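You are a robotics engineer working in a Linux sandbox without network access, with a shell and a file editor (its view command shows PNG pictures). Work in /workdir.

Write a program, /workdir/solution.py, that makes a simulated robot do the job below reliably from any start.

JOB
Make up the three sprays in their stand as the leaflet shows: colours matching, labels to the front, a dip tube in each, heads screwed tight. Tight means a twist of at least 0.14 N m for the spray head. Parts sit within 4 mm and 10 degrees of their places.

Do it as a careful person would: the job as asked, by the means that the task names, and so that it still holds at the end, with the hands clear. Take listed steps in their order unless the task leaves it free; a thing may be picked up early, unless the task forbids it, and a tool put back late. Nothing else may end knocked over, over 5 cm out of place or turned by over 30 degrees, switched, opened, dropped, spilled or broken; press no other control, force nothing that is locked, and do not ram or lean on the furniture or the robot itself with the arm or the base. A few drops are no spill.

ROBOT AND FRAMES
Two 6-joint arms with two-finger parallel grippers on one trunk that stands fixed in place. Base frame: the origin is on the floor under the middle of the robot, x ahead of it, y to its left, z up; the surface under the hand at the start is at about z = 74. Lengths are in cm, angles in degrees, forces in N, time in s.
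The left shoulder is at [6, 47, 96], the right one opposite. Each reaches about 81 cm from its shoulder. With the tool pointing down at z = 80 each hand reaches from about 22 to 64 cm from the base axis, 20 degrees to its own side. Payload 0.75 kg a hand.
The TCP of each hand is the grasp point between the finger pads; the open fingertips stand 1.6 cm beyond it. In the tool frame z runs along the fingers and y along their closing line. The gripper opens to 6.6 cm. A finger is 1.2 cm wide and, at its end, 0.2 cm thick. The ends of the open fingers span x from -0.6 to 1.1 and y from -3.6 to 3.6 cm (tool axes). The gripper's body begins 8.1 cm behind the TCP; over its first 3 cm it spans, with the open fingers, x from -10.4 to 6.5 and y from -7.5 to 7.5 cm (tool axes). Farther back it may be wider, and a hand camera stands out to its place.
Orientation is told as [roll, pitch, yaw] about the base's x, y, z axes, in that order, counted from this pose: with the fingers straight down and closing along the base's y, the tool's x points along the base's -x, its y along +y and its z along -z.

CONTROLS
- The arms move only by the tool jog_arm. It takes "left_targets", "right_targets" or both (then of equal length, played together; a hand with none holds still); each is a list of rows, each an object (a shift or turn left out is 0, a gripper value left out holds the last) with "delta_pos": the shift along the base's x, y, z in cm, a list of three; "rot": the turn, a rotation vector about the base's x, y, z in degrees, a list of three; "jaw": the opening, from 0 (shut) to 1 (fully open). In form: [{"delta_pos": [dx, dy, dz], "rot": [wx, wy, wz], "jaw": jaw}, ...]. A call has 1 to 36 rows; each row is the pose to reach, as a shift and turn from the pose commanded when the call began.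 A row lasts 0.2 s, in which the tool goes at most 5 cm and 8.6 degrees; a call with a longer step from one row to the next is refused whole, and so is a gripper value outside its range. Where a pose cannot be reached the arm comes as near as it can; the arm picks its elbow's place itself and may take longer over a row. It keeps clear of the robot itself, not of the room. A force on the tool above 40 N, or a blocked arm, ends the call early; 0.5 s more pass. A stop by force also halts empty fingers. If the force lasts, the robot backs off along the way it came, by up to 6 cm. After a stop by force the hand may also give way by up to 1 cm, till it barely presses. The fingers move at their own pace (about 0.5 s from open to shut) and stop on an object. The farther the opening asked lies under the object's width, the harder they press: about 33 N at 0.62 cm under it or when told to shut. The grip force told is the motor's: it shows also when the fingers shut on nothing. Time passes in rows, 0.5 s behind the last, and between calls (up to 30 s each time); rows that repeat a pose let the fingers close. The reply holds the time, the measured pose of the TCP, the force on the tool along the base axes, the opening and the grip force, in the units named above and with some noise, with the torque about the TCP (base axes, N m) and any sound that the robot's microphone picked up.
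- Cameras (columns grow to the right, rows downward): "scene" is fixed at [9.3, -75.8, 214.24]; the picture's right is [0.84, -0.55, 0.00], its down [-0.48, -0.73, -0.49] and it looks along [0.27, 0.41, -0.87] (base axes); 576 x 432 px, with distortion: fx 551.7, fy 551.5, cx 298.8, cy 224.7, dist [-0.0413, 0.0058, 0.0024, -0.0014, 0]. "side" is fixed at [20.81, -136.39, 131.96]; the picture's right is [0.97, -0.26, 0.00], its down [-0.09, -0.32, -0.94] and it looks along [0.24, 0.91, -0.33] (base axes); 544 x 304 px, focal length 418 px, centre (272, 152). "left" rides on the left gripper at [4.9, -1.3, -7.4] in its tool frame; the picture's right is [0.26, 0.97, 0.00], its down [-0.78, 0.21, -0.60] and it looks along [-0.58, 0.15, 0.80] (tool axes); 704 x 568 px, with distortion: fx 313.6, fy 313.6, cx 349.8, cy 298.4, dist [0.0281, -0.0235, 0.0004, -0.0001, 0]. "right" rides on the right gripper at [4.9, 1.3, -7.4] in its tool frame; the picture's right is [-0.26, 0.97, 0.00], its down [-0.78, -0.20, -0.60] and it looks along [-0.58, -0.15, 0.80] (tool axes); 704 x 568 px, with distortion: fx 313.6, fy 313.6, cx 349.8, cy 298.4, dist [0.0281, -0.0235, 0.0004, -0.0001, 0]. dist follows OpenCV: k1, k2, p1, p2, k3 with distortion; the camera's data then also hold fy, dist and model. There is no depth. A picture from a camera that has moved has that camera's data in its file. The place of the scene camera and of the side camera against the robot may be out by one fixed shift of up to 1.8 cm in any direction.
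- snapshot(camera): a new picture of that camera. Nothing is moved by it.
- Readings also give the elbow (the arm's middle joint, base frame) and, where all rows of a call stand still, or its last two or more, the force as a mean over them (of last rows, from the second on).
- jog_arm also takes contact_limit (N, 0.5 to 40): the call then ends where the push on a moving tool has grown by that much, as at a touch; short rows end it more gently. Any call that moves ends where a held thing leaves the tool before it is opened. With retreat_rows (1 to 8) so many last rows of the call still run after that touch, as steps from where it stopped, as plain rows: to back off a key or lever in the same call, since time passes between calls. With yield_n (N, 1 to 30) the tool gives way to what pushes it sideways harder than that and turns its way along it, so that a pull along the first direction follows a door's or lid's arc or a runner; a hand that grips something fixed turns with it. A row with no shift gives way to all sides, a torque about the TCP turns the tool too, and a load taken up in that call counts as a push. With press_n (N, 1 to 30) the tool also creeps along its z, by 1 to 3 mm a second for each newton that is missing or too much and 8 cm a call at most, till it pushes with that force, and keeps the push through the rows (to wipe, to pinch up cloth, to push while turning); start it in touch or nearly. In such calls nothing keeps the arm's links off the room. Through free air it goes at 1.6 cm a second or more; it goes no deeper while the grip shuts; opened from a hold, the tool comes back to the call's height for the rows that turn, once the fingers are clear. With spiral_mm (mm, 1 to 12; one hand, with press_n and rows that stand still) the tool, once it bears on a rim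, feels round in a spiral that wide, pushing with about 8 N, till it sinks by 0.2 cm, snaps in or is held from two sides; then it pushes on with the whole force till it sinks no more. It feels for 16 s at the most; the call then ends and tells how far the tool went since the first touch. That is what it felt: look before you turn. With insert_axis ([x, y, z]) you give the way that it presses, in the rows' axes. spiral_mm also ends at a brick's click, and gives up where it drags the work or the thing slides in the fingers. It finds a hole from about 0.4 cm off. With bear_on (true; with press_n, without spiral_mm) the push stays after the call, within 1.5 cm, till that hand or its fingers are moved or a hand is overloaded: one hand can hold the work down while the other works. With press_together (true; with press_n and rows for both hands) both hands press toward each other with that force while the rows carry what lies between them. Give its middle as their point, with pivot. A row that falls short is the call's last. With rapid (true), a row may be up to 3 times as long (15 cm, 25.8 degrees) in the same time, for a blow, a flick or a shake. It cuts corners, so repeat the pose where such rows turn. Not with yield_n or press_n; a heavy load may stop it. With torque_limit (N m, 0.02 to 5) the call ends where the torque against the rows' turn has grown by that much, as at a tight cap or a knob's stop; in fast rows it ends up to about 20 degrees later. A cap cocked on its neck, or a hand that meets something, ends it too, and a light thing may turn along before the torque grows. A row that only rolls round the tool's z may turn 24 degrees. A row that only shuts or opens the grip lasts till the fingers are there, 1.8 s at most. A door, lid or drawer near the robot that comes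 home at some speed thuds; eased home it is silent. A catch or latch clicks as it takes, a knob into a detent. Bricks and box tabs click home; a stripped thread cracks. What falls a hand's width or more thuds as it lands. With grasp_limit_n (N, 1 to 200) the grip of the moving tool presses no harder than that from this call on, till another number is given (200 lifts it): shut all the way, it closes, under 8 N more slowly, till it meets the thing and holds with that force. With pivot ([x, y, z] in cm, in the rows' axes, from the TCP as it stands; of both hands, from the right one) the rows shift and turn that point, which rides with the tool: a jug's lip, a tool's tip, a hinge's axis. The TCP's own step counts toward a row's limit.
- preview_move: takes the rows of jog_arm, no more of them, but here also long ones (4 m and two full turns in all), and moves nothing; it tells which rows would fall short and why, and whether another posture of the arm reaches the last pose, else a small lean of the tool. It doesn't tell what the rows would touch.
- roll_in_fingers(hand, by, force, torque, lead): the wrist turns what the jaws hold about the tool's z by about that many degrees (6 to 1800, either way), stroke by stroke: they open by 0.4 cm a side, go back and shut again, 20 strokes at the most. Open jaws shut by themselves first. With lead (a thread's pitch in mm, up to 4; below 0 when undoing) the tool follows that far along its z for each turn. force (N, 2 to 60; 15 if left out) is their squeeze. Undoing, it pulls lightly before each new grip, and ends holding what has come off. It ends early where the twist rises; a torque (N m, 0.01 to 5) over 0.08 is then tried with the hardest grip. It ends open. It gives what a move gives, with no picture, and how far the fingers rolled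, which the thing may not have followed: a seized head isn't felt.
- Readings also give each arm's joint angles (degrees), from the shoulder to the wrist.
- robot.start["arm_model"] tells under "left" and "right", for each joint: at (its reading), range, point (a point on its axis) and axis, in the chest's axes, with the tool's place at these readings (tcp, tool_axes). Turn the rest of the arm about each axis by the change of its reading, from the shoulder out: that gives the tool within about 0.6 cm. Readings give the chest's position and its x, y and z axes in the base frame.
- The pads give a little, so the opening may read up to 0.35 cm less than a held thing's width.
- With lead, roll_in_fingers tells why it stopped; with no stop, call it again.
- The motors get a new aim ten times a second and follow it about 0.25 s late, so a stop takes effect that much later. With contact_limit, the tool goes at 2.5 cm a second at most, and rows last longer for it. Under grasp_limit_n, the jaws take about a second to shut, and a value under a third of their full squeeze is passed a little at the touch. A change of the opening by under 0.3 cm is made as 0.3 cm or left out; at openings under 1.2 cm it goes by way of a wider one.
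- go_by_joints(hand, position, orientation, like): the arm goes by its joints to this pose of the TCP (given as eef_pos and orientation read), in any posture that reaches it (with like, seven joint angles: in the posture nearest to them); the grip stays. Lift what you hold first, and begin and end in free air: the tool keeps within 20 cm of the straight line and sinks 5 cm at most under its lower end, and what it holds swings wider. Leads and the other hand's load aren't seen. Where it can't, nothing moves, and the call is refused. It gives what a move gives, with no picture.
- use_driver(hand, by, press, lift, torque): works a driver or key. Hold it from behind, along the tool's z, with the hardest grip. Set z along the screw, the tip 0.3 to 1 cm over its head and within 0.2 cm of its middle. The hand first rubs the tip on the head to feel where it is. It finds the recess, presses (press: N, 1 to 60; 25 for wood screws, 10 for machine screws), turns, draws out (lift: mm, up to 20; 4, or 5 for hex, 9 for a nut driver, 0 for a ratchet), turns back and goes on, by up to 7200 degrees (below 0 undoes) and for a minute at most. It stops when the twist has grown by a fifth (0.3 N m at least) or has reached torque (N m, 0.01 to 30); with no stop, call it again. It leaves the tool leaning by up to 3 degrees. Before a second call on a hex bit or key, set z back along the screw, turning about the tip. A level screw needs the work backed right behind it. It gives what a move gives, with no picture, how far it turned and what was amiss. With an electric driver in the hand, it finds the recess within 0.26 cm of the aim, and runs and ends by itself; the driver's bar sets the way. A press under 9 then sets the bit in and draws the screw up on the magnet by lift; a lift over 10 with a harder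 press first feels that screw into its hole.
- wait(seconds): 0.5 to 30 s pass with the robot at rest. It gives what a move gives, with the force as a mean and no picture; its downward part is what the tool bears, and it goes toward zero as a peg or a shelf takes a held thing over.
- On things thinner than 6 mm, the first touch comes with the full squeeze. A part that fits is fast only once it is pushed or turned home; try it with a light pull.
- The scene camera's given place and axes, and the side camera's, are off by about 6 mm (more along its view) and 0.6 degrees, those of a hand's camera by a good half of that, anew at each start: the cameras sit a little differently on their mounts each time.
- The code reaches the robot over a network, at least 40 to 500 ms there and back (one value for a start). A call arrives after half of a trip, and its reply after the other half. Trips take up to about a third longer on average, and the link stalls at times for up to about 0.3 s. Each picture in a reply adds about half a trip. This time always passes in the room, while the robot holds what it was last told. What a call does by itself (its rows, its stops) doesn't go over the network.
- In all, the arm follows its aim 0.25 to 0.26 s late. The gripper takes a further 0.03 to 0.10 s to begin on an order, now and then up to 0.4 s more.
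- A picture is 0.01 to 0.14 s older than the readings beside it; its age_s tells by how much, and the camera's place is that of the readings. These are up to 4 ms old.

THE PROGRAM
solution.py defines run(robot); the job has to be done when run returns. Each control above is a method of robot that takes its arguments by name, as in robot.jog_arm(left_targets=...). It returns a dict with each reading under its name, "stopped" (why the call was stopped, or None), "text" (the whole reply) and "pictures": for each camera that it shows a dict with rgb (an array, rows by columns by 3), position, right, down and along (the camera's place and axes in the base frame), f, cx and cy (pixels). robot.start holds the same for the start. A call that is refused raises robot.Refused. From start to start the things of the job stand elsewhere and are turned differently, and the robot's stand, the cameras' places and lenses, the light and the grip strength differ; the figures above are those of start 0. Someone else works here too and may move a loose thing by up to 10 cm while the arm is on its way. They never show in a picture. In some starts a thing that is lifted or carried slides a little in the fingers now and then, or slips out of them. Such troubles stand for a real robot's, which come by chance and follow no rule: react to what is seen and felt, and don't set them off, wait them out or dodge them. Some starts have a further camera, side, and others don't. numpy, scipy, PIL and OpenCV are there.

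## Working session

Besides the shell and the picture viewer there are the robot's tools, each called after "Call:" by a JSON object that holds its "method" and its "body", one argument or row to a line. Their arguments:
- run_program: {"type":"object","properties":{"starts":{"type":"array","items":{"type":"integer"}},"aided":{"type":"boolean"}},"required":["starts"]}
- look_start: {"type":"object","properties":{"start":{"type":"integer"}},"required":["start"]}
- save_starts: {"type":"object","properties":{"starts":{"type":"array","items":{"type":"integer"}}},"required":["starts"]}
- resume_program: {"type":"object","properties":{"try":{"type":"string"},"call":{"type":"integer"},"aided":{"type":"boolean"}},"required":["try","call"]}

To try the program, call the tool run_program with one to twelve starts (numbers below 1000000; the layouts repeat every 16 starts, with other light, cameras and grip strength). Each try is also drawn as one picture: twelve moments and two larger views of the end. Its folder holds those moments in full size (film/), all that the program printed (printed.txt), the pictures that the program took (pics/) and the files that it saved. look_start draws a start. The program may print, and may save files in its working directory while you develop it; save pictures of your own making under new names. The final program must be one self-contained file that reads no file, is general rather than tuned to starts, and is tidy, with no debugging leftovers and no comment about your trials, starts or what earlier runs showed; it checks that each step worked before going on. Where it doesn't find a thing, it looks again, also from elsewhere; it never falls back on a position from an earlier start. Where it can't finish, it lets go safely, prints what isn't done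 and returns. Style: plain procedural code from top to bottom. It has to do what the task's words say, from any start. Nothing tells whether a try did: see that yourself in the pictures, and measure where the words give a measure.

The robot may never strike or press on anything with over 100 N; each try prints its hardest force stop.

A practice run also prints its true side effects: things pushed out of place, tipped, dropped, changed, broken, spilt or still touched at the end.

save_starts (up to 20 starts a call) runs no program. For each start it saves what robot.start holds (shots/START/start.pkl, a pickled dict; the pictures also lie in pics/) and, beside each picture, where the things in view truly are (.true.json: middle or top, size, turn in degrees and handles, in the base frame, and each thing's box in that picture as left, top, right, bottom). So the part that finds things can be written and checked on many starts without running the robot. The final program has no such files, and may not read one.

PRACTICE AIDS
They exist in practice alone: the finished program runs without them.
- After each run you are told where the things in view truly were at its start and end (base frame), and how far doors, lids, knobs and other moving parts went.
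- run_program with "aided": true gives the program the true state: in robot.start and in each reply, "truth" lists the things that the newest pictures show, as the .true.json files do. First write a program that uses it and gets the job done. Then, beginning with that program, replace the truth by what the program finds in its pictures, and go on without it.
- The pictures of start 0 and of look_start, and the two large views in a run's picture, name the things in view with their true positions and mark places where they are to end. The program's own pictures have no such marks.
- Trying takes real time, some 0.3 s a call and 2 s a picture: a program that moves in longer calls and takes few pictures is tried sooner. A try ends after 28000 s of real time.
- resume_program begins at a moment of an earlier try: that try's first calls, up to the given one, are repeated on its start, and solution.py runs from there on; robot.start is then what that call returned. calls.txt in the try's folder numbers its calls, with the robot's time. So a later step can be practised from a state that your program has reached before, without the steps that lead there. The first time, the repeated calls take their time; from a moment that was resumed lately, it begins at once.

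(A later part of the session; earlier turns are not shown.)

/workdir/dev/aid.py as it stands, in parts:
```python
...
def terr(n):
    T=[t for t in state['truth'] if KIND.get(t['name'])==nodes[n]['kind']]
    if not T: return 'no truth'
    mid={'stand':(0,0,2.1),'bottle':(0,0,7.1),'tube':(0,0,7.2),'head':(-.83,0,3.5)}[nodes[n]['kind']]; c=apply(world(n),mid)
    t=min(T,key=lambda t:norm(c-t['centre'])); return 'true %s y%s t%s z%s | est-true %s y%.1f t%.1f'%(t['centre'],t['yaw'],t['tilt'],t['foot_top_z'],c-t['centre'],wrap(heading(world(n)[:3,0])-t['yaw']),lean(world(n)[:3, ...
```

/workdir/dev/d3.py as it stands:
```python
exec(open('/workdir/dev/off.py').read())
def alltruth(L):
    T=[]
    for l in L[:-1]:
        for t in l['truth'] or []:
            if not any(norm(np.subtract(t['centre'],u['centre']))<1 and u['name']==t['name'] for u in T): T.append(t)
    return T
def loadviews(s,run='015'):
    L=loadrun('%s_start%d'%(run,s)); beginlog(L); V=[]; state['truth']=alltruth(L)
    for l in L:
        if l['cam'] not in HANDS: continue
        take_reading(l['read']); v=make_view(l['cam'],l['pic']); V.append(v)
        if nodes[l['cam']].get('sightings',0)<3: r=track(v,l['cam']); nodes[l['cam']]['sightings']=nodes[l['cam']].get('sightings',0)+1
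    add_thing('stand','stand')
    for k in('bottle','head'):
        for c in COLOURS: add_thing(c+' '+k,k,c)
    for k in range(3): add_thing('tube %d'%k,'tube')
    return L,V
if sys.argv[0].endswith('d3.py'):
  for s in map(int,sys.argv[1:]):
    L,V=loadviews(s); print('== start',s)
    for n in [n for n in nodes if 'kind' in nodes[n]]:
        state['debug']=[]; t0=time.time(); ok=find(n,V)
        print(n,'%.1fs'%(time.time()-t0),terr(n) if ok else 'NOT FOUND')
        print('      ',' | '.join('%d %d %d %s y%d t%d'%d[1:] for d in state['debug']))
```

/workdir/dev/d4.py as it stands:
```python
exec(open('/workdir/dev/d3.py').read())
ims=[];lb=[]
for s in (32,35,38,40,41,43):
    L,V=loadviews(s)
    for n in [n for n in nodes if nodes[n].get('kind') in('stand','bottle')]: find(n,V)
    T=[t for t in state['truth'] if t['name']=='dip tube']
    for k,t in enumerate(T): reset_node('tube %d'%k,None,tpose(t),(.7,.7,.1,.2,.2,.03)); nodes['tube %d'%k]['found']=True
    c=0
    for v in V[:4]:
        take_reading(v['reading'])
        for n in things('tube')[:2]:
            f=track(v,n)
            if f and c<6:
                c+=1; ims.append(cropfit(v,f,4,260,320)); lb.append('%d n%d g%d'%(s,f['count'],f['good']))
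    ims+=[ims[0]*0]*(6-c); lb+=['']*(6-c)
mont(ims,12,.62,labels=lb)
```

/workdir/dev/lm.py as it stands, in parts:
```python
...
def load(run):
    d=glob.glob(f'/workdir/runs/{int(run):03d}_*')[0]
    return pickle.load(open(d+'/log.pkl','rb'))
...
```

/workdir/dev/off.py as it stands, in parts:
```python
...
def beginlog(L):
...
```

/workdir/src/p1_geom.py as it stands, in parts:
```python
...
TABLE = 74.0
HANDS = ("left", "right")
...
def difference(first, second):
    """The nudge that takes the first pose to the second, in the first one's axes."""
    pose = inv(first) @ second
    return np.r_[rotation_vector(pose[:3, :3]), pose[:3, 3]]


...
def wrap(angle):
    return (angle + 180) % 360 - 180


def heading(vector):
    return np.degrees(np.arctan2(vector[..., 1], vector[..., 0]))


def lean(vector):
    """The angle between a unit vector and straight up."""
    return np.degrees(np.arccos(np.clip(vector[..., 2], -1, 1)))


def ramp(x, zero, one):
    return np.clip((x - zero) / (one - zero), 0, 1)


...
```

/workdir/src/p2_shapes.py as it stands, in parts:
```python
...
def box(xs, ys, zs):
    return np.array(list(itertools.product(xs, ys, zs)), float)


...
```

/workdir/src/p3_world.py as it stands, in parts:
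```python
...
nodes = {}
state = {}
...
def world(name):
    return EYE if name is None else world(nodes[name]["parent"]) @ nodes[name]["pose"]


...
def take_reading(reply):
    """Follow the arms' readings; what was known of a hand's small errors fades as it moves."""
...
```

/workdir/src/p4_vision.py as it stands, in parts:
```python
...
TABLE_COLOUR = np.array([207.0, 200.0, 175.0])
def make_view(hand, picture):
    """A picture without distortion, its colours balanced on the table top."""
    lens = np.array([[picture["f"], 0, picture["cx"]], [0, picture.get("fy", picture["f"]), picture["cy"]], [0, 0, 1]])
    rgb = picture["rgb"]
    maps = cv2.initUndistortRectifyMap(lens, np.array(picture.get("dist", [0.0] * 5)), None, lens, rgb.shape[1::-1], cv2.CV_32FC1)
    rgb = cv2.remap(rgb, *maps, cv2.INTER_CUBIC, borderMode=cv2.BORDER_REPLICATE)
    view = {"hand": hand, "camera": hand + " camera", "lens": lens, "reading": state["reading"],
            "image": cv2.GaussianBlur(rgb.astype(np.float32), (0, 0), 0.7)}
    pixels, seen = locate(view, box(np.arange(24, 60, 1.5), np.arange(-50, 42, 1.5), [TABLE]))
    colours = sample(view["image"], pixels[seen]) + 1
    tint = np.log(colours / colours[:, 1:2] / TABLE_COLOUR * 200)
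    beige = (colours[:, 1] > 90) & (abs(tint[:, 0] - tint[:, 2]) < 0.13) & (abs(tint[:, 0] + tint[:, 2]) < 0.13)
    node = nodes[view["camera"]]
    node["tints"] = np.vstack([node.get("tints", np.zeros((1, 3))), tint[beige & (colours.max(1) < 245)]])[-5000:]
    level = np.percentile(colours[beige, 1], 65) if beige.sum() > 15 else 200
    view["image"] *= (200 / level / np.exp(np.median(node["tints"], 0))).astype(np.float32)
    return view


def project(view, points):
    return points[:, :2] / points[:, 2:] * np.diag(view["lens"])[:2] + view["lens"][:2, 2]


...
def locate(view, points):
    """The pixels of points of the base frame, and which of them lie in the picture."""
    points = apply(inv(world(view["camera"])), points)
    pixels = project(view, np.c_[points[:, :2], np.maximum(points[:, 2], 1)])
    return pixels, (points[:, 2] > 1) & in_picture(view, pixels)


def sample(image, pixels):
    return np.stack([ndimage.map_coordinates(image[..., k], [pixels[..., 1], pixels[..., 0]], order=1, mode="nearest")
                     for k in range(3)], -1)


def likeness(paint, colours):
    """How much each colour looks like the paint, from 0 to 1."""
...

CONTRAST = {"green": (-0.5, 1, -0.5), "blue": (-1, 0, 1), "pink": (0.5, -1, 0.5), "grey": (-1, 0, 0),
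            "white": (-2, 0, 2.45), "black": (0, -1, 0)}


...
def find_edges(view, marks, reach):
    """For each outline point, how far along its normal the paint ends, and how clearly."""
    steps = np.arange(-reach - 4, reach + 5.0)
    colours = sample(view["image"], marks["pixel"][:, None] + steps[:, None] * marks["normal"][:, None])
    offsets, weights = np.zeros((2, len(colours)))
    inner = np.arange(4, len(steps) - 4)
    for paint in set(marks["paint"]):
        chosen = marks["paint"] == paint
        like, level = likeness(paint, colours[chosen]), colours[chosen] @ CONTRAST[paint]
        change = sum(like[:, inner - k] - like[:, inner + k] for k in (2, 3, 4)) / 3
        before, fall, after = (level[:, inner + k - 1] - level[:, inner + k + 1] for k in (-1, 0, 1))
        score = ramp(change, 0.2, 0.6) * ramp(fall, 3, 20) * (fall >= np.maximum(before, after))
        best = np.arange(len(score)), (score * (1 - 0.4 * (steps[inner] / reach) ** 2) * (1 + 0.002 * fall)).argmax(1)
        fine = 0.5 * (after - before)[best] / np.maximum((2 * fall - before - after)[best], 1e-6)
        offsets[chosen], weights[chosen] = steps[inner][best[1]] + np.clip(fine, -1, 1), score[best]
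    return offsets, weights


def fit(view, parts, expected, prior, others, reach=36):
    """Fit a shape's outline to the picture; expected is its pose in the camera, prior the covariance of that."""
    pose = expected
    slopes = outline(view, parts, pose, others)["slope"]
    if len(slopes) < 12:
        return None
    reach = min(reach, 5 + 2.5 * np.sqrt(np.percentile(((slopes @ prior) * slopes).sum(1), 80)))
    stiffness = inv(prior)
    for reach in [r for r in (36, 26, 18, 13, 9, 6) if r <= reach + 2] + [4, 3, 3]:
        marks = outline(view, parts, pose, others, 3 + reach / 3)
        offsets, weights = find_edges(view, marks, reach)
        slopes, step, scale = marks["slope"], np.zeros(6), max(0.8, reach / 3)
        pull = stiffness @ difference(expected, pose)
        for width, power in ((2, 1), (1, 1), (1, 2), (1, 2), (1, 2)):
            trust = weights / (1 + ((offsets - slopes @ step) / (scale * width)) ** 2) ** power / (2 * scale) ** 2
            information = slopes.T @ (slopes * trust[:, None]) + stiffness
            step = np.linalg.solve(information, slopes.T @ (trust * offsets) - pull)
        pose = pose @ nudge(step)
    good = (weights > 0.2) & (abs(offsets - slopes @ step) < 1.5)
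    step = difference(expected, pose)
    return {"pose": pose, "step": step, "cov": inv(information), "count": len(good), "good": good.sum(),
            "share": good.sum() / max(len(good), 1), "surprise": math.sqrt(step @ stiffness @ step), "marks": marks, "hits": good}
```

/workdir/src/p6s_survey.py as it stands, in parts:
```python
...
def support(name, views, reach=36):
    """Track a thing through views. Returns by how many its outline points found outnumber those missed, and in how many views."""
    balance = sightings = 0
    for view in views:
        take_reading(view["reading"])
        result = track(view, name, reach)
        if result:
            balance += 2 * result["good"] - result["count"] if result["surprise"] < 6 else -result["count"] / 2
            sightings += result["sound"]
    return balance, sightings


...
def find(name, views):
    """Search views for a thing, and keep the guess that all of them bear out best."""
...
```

View /workdir/m.png

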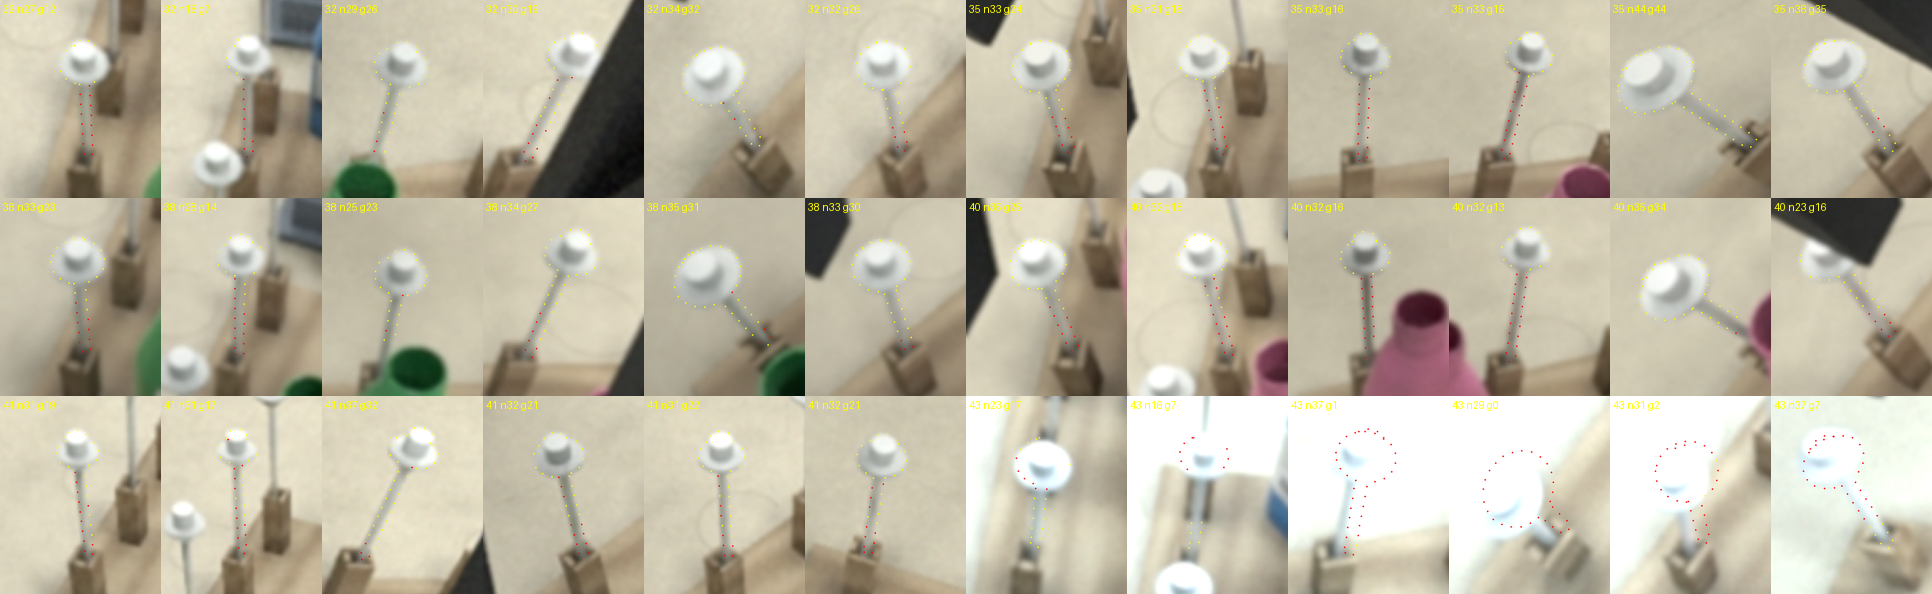

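```bash
cd /workdir; cat > dev/d5.py <<'E'
exec(open('/workdir/dev/d3.py').read())
import re
R=[]
for d in sorted(glob.glob('runs/015*')+glob.glob('runs/008*')):
    L=pickle.load(open(d+'/log.pkl','rb'))
    try: beginlog(L)
    except Exception as e: print(d,e); continue
    for h in HANDS:
        out=[]
        for l in [l for l in L if l['cam']==h][:4]:
            take_reading(l['read']); v=make_view(h,l['pic']); px,seen=locate(v,box(np.arange(24,60,1.5),np.arange(-50,42,1.5),[TABLE]))
            c=sample(l['pic']['rgb'].astype(float),px[seen])+1; c=c[c[:,1]>70]; c=c[c[:,1]>=np.median(c[:,1])]
            m=np.median(c,0); t=np.median(np.log(c/c[:,1:2]/TABLE_COLOUR*200),0); out.append('%3d %5.2f %5.2f'%(m[1],t[0],t[2]))
        print(d[5:],h[0],' | '.join(out))
E
python3 dev/d5.py
```

```text
008_start1 l 161 -0.02 -0.01 | 190 -0.02  0.01 | 211 -0.02  0.01 | 170 -0.02  0.00
008_start1 r 212  0.06 -0.03 | 230  0.06 -0.03 | 216  0.06 -0.03 | 220  0.06 -0.03
008_start12 l 152 -0.00  0.00 | 206 -0.00  0.00 | 197 -0.00  0.00 | 199 -0.00  0.00
008_start12 r 209 -0.04  0.04 | 211 -0.04  0.04 | 214 -0.04  0.03 | 201 -0.04  0.03
008_start15 l 172  0.01 -0.01 | 197  0.02 -0.01 | 195  0.01  0.00 | 172  0.02 -0.01
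008_start15 r 182 -0.01  0.02 | 187 -0.02  0.03 | 189 -0.01  0.02 | 185 -0.01  0.01
008_start2 l 188  0.01 -0.01 | 220  0.01 -0.01 | 215  0.01 -0.01 | 200  0.01 -0.01
008_start2 r 196  0.01 -0.01 | 200  0.02 -0.01 | 221  0.01 -0.00 | 194  0.02 -0.01
008_start7 l 161 -0.01 -0.04 | 179 -0.02 -0.03 | 174 -0.02 -0.03 | 160 -0.02 -0.03
008_start7 r 203 -0.00 -0.04 | 196  0.00 -0.04 | 187  0.00 -0.04 | 189 -0.00 -0.03
015_start32 l 192  0.03 -0.02 | 183  0.03 -0.02 | 198  0.03 -0.02 | 188  0.03 -0.02
015_start32 r 185 -0.01  0.01 | 204 -0.01  0.01 | 185 -0.01  0.01 | 207 -0.01  0.02
015_start33 l 224 -0.07  0.05 | 188 -0.07  0.05 | 229 -0.06  0.05 | 218 -0.06  0.05
015_start33 r 203 -0.02  0.03 | 217 -0.02  0.03 | 209 -0.02  0.03 | 204 -0.02  0.03
015_start34 l 170 -0.02  0.01 | 143 -0.01  0.01 | 172 -0.02  0.01 | 166 -0.01  0.01
015_start34 r 175 -0.01  0.00 | 186 -0.01  0.01 | 183 -0.01  0.00 | 177 -0.01  0.01
015_start35 l 210 -0.00  0.04 | 204  0.00  0.04 | 214  0.00  0.04 | 215  0.00  0.04
015_start35 r 186  0.02  0.02 | 186  0.01  0.03 | 197  0.01  0.03 | 199  0.01  0.03
015_start36 l 192  0.05 -0.04 | 206  0.05 -0.04 | 188  0.05 -0.04 | 180  0.05 -0.04
015_start36 r 199 -0.02 -0.02 | 173 -0.02 -0.02 | 196 -0.02 -0.02 | 201 -0.02 -0.02
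015_start37 l 187  0.02  0.00 | 188  0.02 -0.00 | 192  0.02 -0.00 | 187  0.02 -0.00
015_start37 r 194  0.01 -0.01 | 168  0.01 -0.01 | 182  0.00 -0.00 | 204  0.00 -0.00
015_start38 l 198 -0.01  0.02 | 171 -0.01  0.02 | 205 -0.01  0.02 | 198 -0.01  0.02
015_start38 r 178 -0.01  0.01 | 211 -0.00  0.01 | 211 -0.00  0.01 | 216 -0.00  0.01
015_start39 l 254 -0.04  0.03 | 229 -0.05  0.01 | 251 -0.04  0.03 | 231 -0.04  0.02
015_start39 r 254 -0.03  0.01 | 232 -0.02  0.00 | 227 -0.02  0.01 | 242 -0.02  0.01
015_start40 l 168 -0.03  0.00 | 163 -0.03 -0.00 | 186 -0.03 -0.00 | 177 -0.03 -0.00
015_start40 r 201  0.03 -0.03 | 178  0.03 -0.03 | 185  0.03 -0.03 | 183  0.03 -0.02
015_start41 l 184 -0.03  0.01 | 173 -0.04  0.01 | 182 -0.03  0.00 | 170 -0.03  0.01
015_start41 r 168 -0.01 -0.00 | 178 -0.01  0.00 | 191 -0.01  0.00 | 185 -0.01  0.01
015_start42 l 236 -0.08  0.05 | 227 -0.08  0.06 | 224 -0.08  0.06 | 242 -0.08  0.06
015_start42 r 213 -0.04  0.06 | 213 -0.04  0.06 | 235 -0.04  0.06 | 211 -0.04  0.06
015_start43 l 236 -0.11  0.10 | 201 -0.11  0.09 | 225 -0.11  0.08 | 218 -0.11  0.08
015_start43 r 174 -0.06  0.05 | 183 -0.06  0.06 | 191 -0.06  0.06 | 195 -0.06  0.06
```

```bash
cd /workdir; python3 - <<'E'
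p='src/p4_vision.py'; s=open(p).read()
a=s.index('    view = {"hand": hand, "camera"'); b=s.index('def project(')
s=s[:a]+'''    view = {"hand": hand, "camera": hand + " camera", "lens": lens, "reading": state["reading"], "image": rgb}
    pixels, seen = locate(view, box(np.arange(24, 60, 1.5), np.arange(-50, 42, 1.5), [TABLE]))
    colours = sample(cv2.blur(rgb, (3, 3)), pixels[seen]) + 1.0
    colours = colours[colours[:, 1] > 90]
    tints, node = np.log(colours / colours[:, 1:2] / TABLE_COLOUR * 200), nodes[view["camera"]]
    if "tints" not in node:
        node["tints"] = tints[colours[:, 1] >= np.median(colours[:, 1])]
    beige = norm(tints - np.median(node["tints"], 0), axis=1) < 0.05
    node["tints"] = np.vstack([node["tints"], tints[beige & (colours.max(1) < 245)]])[-5000:]
    level = np.percentile(colours[beige, 1], 65) if beige.sum() > 15 else 200
    image = rgb * np.float32(200 / level / np.exp(np.median(node["tints"], 0)))
    view["image"] = cv2.GaussianBlur(np.where(rgb > 250, image.max(-1, keepdims=True), image), (0, 0), 0.7)
    return view


'''+s[b:]
s=s.replace('''CONTRAST = {"green": (-0.5, 1, -0.5), "blue": (-1, 0, 1), "pink": (0.5, -1, 0.5), "grey": (-1, 0, 0),
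            "white": (-2, 0, 2.45), "black": (0, -1, 0)}
''','''def strength(paint, colours):
    """A measure that falls where the paint ends."""
    if paint == "white":
        return -400 * np.ptp(colours, axis=-1) / (colours.max(-1) + 12) - 80 * ramp(colours.max(-1), 110, 50)
    return colours @ {"green": (-0.5, 1, -0.5), "blue": (-1, 0, 1), "pink": (0.5, -1, 0.5), "grey": (-1, 0, 0), "black": (0, -1, 0)}[paint]
''')
s=s.replace('''likeness(paint, colours[chosen]), colours[chosen] @ CONTRAST[paint]
''','''likeness(paint, colours[chosen]), strength(paint, colours[chosen])
        if paint == "white":
            like = np.maximum(like, 0.5 * ramp(level, -85, -60) + 0.5 * ramp(level, -60, -35) - 0.2) + ramp(level, -60, -25)
''')
open(p,'w').write(s)
E
python3 dev/d4.py
```

```text
(no output)
```

View /workdir/m.png

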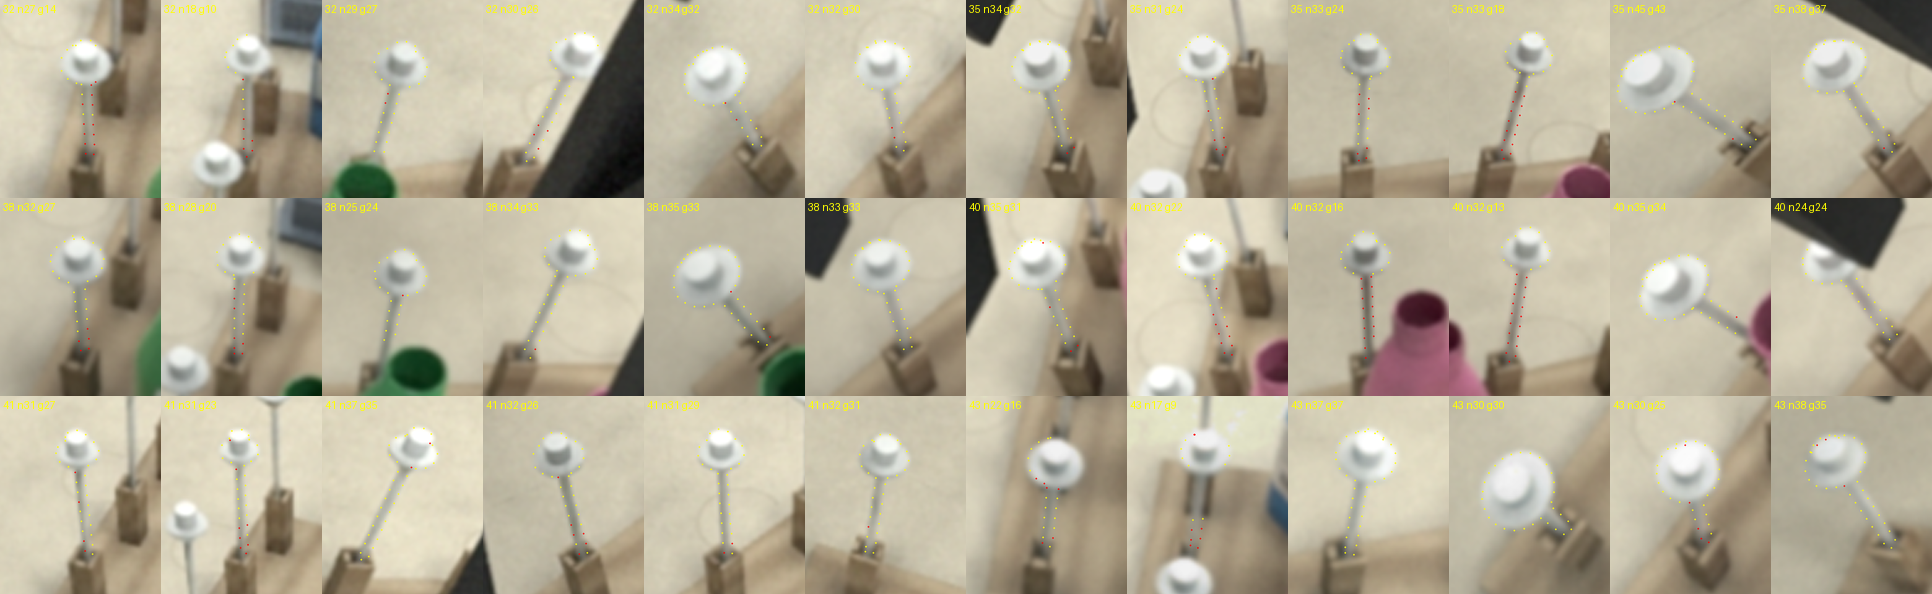

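```bash
cd /workdir; python3 - <<'E'
p='src/p4_vision.py'; s=open(p).read()
s=s.replace('''like = np.maximum(like, 0.5 * ramp(level, -85, -60) + 0.5 * ramp(level, -60, -35) - 0.2) + ramp(level, -60, -25)''','''like = np.interp(level, (-85, -58, -28), (0, 0.4, 1.8))''')
s=s.replace('''    step = difference(expected, pose)
    return {"pose": pose, "step": step, "cov": inv(information), "count": len(good), "good": good.sum(),
            "share": good.sum() / max(len(good), 1), "surprise"''','''    step, missed = difference(expected, pose), np.where(marks["paint"] == "white", 0.5, 1)[~good].sum()
    return {"pose": pose, "step": step, "cov": inv(information), "count": len(good), "good": good.sum(), "missed": missed,
            "share": good.sum() / max(good.sum() + missed, 1), "surprise"''')
open(p,'w').write(s)
p='src/p6s_survey.py'; s=open(p).read()
s=s.replace('''2 * result["good"] - result["count"] if result["surprise"] < 6 else -result["count"] / 2''','''result["good"] * (result["surprise"] < 6) - result["missed"]''')
open(p,'w').write(s)
p='dev/d3.py'; s=open(p).read()
a=s.index("        state['debug']=[]")
s=s[:a]+'''        state['debug']=[]; t0=time.time(); ok=find(n,V); D=state['debug']
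        W=world(n); good=[d for d in D if norm(d[4]-W[:3,3])<1.5 and abs(d[6]-lean(W[:3,2]))<10 and (nodes[n]['kind']!='head' or abs(wrap(d[5]-heading(W[:3,0])))<15)]; bad=[d for d in D if not any(d is g for g in good)]
        print('%-13s'%n,'best',max([(int(d[1]+d[2]),d[3]) for d in good],default=None),'n',len(good),'rival',max([(int(d[1]+d[2]),d[3],d[6]) for d in bad],default=None),terr(n).split('|')[-1] if ok else 'NOT FOUND')
'''
open(p,'w').write(s)
E
(python3 dev/d3.py 32 33 34 35 36 37 > /tmp/a.txt &  python3 dev/d3.py 38 39 40 41 42 43 > /tmp/b.txt; wait); cat /tmp/a.txt /tmp/b.txt | sed 's/np.int64//g; s/est-true//'
```

```text
== start 32
stand         best (788, (5)) n 5 rival None   [-0.23 -0.12 -0.  ] y-0.5 t0.0
blue bottle   best (77, 4) n 2 rival (-87, (0), 90)   [-0.1  -0.08 -0.01] y-3.1 t0.1
green bottle  best (157, (3)) n 5 rival None   [ 0.06  0.01 -0.01] y178.5 t0.0
pink bottle   best (171, 5) n 3 rival (-40, (0), 90)   [-0.06  0.03  0.02] y179.7 t0.1
blue head     best (214, 4) n 3 rival (-44, (0), 95)   [-0.78 -0.13  0.04] y-0.2 t0.3
green head    best (258, 5) n 5 rival None   [-0.62 -0.16  0.01] y-0.2 t0.1
pink head     best (233, 4) n 4 rival (-102, (0), 95)   [-0.82 -0.16  0.04] y0.0 t0.4
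tube 0        best (106, (3)) n 3 rival (87, 3, 1)   [-0.13 -0.14  0.02] y-168.7 t0.5
tube 1        best (106, 4) n 3 rival (89, 3, 1)   [-0.23 -0.16  0.01] y170.2 t0.3
tube 2        best (85, 3) n 3 rival (-52, (0), 86)   [-0.2  -0.09  0.01] y-172.2 t0.8
== start 33
stand         best (695, 7) n 5 rival None   [-0.08  0.04 -0.  ] y-0.1 t0.0
blue bottle   best (157, 4) n 3 rival (-71, (0), 90)   [-0.22  0.04 -0.06] y177.0 t0.1
green bottle  best (183, 5) n 4 rival (-159, (1), 90)   [-0.32  0.07  0.01] y-179.8 t0.2
pink bottle   best (141, 4) n 3 rival (-92, (0), 90)   [-0.31  0.17 -0.02] y-179.5 t0.1
blue head     best (178, (3)) n 4 rival (-174, (0), 96)   [-0.06  0.13  0.03] y0.2 t0.2
green head    best (212, 5) n 5 rival None   [-0.11  0.18 -0.  ] y0.4 t0.1
pink head     best (182, 5) n 4 rival (-14, (1), 0)   [-0.12  0.17  0.02] y0.4 t0.1
tube 0        best (91, (2)) n 2 rival (68, 3, 0)   [-0.2   0.11  0.  ] y-110.4 t0.7
tube 1        best (71, 3) n 2 rival (58, (1), 0)   [-0.38  0.08  0.01] y75.9 t0.1
tube 2        best (60, (1)) n 2 rival (-3, (0), 0)   [-0.36 -0.01 -0.  ] y-113.9 t0.3
== start 34
stand         best (675, 6) n 5 rival None   [0.56 0.46 0.  ] y1.0 t0.0
blue bottle   best (75, (5)) n 2 rival (-195, (0), 90)   [0.3  0.48 0.14] y2.9 t0.7
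green bottle  best (55, (3)) n 3 rival (-171, (0), 90)   [ 0.07  0.14 -0.1 ] y-176.4 t0.1
pink bottle   best (138, (4)) n 4 rival (-124, (0), 90)   [0.02 0.32 0.23] y-3.0 t0.2
blue head     best (150, (1)) n 3 rival (-68, (0), 95)   [ 1.09 -0.19 -0.02] y0.5 t0.4
green head    best (208, 4) n 4 rival (-157, (0), 96)   [ 0.82 -0.14 -0.06] y0.5 t0.3
pink head     best (178, 3) n 3 rival (-48, (0), 95)   [ 0.82 -0.22 -0.02] y0.7 t0.1
tube 0        best (84, 3) n 2 rival (49, (2), 0)   [-0.15  0.12  0.01] y128.2 t0.2
tube 1        best (51, 3) n 1 rival (50, (2), 0)   [0.05 0.12 0.02] y-8.8 t0.2
tube 2        best (51, 3) n 3 rival (-71, (0), 86)   [-0.07  0.13  0.  ] y149.0 t0.3
== start 35
stand         best (653, 5) n 5 rival None   [ 0.23 -0.52  0.  ] y-0.2 t0.0
blue bottle   best (113, (3)) n 3 rival (-117, (0), 91)   [ 0.23 -0.47 -0.18] y-0.3 t0.2
green bottle  best (264, 4) n 4 rival (-6, (0), 91)   [ 0.13 -0.13 -0.09] y-179.8 t90.8
pink bottle   best (174, 5) n 3 rival (-97, (0), 90)   [ 0.17 -0.26 -0.05] y-0.5 t0.3
blue head     best (185, (3)) n 4 rival (-97, (0), 95)   [ 0.46 -0.11  0.04] y0.6 t0.1
green head    best (233, 5) n 5 rival None   [ 0.41 -0.04  0.02] y0.1 t0.1
pink head     best (180, 4) n 5 rival None   [0.42 0.07 0.04] y0.8 t0.1
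tube 0        best (93, 3) n 2 rival (93, 2, 1)   [ 0.29 -0.11  0.01] y-109.8 t0.5
tube 1        best (94, 2) n 2 rival (-30, (0), 0)   [ 0.17 -0.17  0.02] y134.7 t0.8
tube 2        best (94, 4) n 1 rival (2, (2), 86)   [ 0.15 -0.24  0.01] y163.0 t0.5
== start 36
stand         best (567, 6) n 4 rival (84, (1), 0)   [1.01 0.04 0.  ] y0.2 t0.0
blue bottle   best (139, 5) n 4 rival (-92, (0), 90)   [0.95 0.13 0.04] y-0.9 t0.1
green bottle  best (172, 4) n 4 rival (-130, (0), 90)   [ 0.91  0.09 -0.01] y-0.2 t0.2
pink bottle   best (129, 3) n 4 rival (-187, (1), 90)   [ 1.03  0.1  -0.  ] y178.5 t0.2
blue head     best (147, 5) n 4 rival (-112, (0), 93)   [1.32 0.01 0.01] y-0.3 t0.1
green head    best (214, 5) n 5 rival None   [ 1.24 -0.    0.01] y0.3 t0.1
pink head     best (190, 5) n 5 rival None   [1.26 0.03 0.03] y0.0 t0.1
tube 0        best (97, 2) n 1 rival (83, 3, 0)   [0.84 0.14 0.01] y174.7 t0.5
tube 1        best (84, 3) n 2 rival (77, 4, 0)   [0.9  0.11 0.01] y57.4 t0.4
tube 2        best (75, 4) n 2 rival (-14, (0), 86)   [1.05 0.13 0.01] y74.8 t0.3
== start 37
stand         best (444, (4)) n 4 rival (-143, (1), 0)   [-0.02  0.05  0.  ] y0.6 t0.0
blue bottle   best (248, 5) n 5 rival None   [-0.25  0.07 -0.07] y0.5 t90.3
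green bottle  best (180, 3) n 4 rival (-201, (0), 90)   [-0.3   0.24 -0.13] y1.0 t0.1
pink bottle   best (132, 4) n 4 rival (-203, (0), 0)   [-0.23  0.2  -0.03] y-1.2 t0.2
blue head     best (132, (3)) n 3 rival (-197, (0), 96)   [-0.09 -0.15 -0.09] y-0.4 t0.1
green head    best (206, 5) n 5 rival None   [-0.12 -0.23 -0.06] y-0.0 t0.2
pink head     best (149, 5) n 3 rival (-172, (0), 95)   [-0.13 -0.19 -0.03] y0.6 t0.1
tube 0        best (80, 2) n 1 rival (73, 3, 1)   [-0.43  0.05  0.01] y107.2 t0.4
tube 1        best (78, 3) n 1 rival (68, 3, 0)   [-0.18  0.21 -0.  ] y47.3 t0.6
tube 2        best (57, 3) n 4 rival (-67, (0), 86)   [-0.43  0.05 -0.  ] y89.6 t0.3
== start 38
stand         best (544, (4)) n 3 rival (-101, (4), 0)   [ 0.74 -0.01  0.  ] y-0.3 t0.0
blue bottle   best (175, 5) n 3 rival (-19, (1), 91)   [ 0.38  0.1  -0.3 ] y-179.5 t90.3
green bottle  best (108, (3)) n 4 rival (-178, (0), 90)   [-0.18  0.3  -0.03] y179.2 t0.3
pink bottle   best (165, 5) n 4 rival (-142, (0), 0)   [-0.19  0.21 -0.05] y-2.4 t0.2
blue head     best (106, (1)) n 1 rival (-31, (0), 0)   [ 0.27 -0.25 -0.02] y0.5 t0.0
green head    best (253, 4) n 5 rival None   [ 0.19 -0.11 -0.06] y0.5 t0.1
pink head     best (224, 4) n 3 rival (-43, (1), 0)   [ 0.07 -0.16  0.  ] y0.5 t0.1
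tube 0        best (112, 4) n 3 rival (79, 3, 1)   [-0.42  0.08  0.02] y139.3 t0.5
tube 1        best (118, 3) n 3 rival (80, 3, 1)   [-0.41  0.07  0.01] y41.0 t0.6
tube 2        best (86, 3) n 3 rival (-5, (0), 86)   [-0.2   0.19  0.01] y164.4 t0.7
== start 39
stand         best (668, (6)) n 5 rival None   [0.23 0.16 0.  ] y0.2 t0.0
blue bottle   best (103, (4)) n 3 rival (-85, (0), 0)   [-0.    0.19 -0.08] y179.4 t0.0
green bottle  best (93, (3)) n 4 rival (-321, (0), 90)   [-0.15  0.21 -0.02] y176.3 t0.2
pink bottle   best (179, 5) n 3 rival (-39, (0), 90)   [-0.08  0.24 -0.03] y1.9 t0.1
blue head     best (143, (2)) n 1 rival (-55, (0), 95)   [0.47 0.18 0.02] y0.1 t0.2
green head    best (260, 4) n 5 rival None   [ 0.46  0.26 -0.01] y0.1 t0.0
pink head     best (177, 3) n 2 rival (-40, (0), 0)   [0.33 0.24 0.04] y0.1 t0.2
tube 0        best (119, (3)) n 1 rival (65, (2), 0)   [-0.18  0.24 -0.  ] y33.2 t0.6
tube 1        best (61, (2)) n 1 rival (-24, (0), 0)   [-0.12  0.21  0.  ] y-142.0 t0.4
tube 2        best (33, (1)) n 1 rival (-22, (0), 0)   [ 0.13  0.28 -0.01] y-150.9 t0.3
== start 40
stand         best (604, (4)) n 5 rival None   [-0.51  0.06  0.  ] y-0.6 t0.0
blue bottle   best (132, 4) n 3 rival (-76, (0), 90)   [ 0.02 -0.23 -0.05] y178.6 t0.3
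green bottle  best (200, 4) n 4 rival (-225, (0), 90)   [ 0.19 -0.08 -0.12] y-1.3 t0.0
pink bottle   best (111, 4) n 4 rival (-164, (0), 89)   [ 0.11 -0.19 -0.02] y-178.0 t0.2
blue head     best (221, 5) n 4 rival (-181, (0), 95)   [-0.92 -0.31 -0.02] y-0.5 t0.2
green head    best (177, 5) n 5 rival None   [-0.71 -0.33 -0.  ] y-1.2 t0.1
pink head     best (195, 5) n 3 rival (-5, (1), 0)   [-0.98 -0.32  0.02] y-1.2 t0.1
tube 0        best (133, 4) n 2 rival (71, 3, 0)   [-0.09 -0.45  0.01] y71.5 t0.8
tube 1        best (69, (2)) n 3 rival (62, 4, 0)   [ 0.03 -0.5   0.01] y151.9 t0.4
tube 2        best (71, 4) n 4 rival (-89, (0), 86)   [-0.05 -0.48  0.  ] y48.0 t0.3
== start 41
stand         best (731, 6) n 5 rival None   [-0.32 -0.12  0.  ] y0.1 t0.0
blue bottle   best (141, 5) n 4 rival (-321, (0), 90)   [-0.12 -0.2  -0.09] y0.4 t0.1
green bottle  best (248, 4) n 4 rival (33, (1), 93)   [ 0.06 -0.2  -0.12] y-179.8 t89.8
pink bottle   best (291, 7) n 5 rival None   [-0.12 -0.14 -0.05] y-0.4 t90.0
blue head     best (159, (3)) n 2 rival (3, (1), 0)   [-0.5  -0.17  0.05] y-0.1 t0.2
green head    best (295, 4) n 5 rival None   [-0.38 -0.11  0.04] y-0.3 t0.1
pink head     best (268, 5) n 5 rival None   [-0.46 -0.09  0.06] y-0.2 t0.1
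tube 0        best (118, 4) n 2 rival (113, 4, 1)   [-0.15 -0.25  0.  ] y-60.4 t0.4
tube 1        best (118, 4) n 3 rival (92, 3, 0)   [-0.11 -0.31  0.  ] y47.4 t0.5
tube 2        best (87, 3) n 3 rival (-62, (0), 86)   [-0.12 -0.28  0.  ] y45.5 t0.4
== start 42
stand         best (672, 5) n 5 rival None   [ 0.53 -0.42  0.  ] y-0.8 t0.0
blue bottle   best (331, 6) n 5 rival None   [ 0.48 -0.29 -0.07] y-0.8 t90.5
green bottle  best (197, 4) n 4 rival (-140, (0), 90)   [ 0.68 -0.29 -0.05] y179.9 t0.2
pink bottle   best (142, 4) n 4 rival (-113, (0), 90)   [ 0.73 -0.34 -0.04] y-179.6 t0.2
blue head     best (196, (4)) n 4 rival (-169, (0), 91)   [ 0.21 -0.41  0.01] y-0.6 t0.2
green head    best (194, 4) n 4 rival (-122, (0), 0)   [ 0.31 -0.41 -0.01] y-0.9 t0.1
pink head     best (237, 5) n 5 rival None   [ 0.23 -0.4   0.02] y-0.3 t0.2
tube 0        best (110, 2) n 2 rival (56, (2), 0)   [ 0.62 -0.35  0.  ] y66.1 t0.8
tube 1        best (55, (2)) n 3 rival (16, (3), 86)   [ 0.58 -0.57  0.01] y-167.1 t0.2
tube 2        best (118, 4) n 2 rival (25, (3), 86)   [ 0.74 -0.48  0.01] y171.0 t0.7
== start 43
stand         best (686, 6) n 5 rival None   [0.73 0.7  0.  ] y0.2 t0.0
blue bottle   best (112, (3)) n 4 rival (-209, (0), 90)   [ 0.62  0.69 -0.12] y-0.6 t0.1
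green bottle  best (154, (5)) n 4 rival (-101, (0), 90)   [ 0.48  0.53 -0.15] y-178.7 t0.1
pink bottle   best (195, 6) n 5 rival None   [ 0.57  0.47 -0.03] y178.3 t0.2
blue head     best (219, 5) n 4 rival (-186, (0), 95)   [1.11 0.56 0.05] y0.8 t0.3
green head    best (194, 5) n 5 rival None   [1.03 0.6  0.01] y0.6 t0.1
pink head     best (227, 5) n 4 rival (-187, (0), 95)   [1.13 0.58 0.04] y0.6 t0.2
tube 0        best (159, 5) n 2 rival (133, (4), 1)   [ 0.45  0.61 -0.01] y32.4 t0.7
tube 1        best (134, (4)) n 4 rival (106, 4, 1)   [ 0.48  0.51 -0.  ] y132.5 t0.6
tube 2        best (111, 4) n 3 rival (-52, (0), 86)   [ 0.68  0.62 -0.01] y-39.7 t0.8
```

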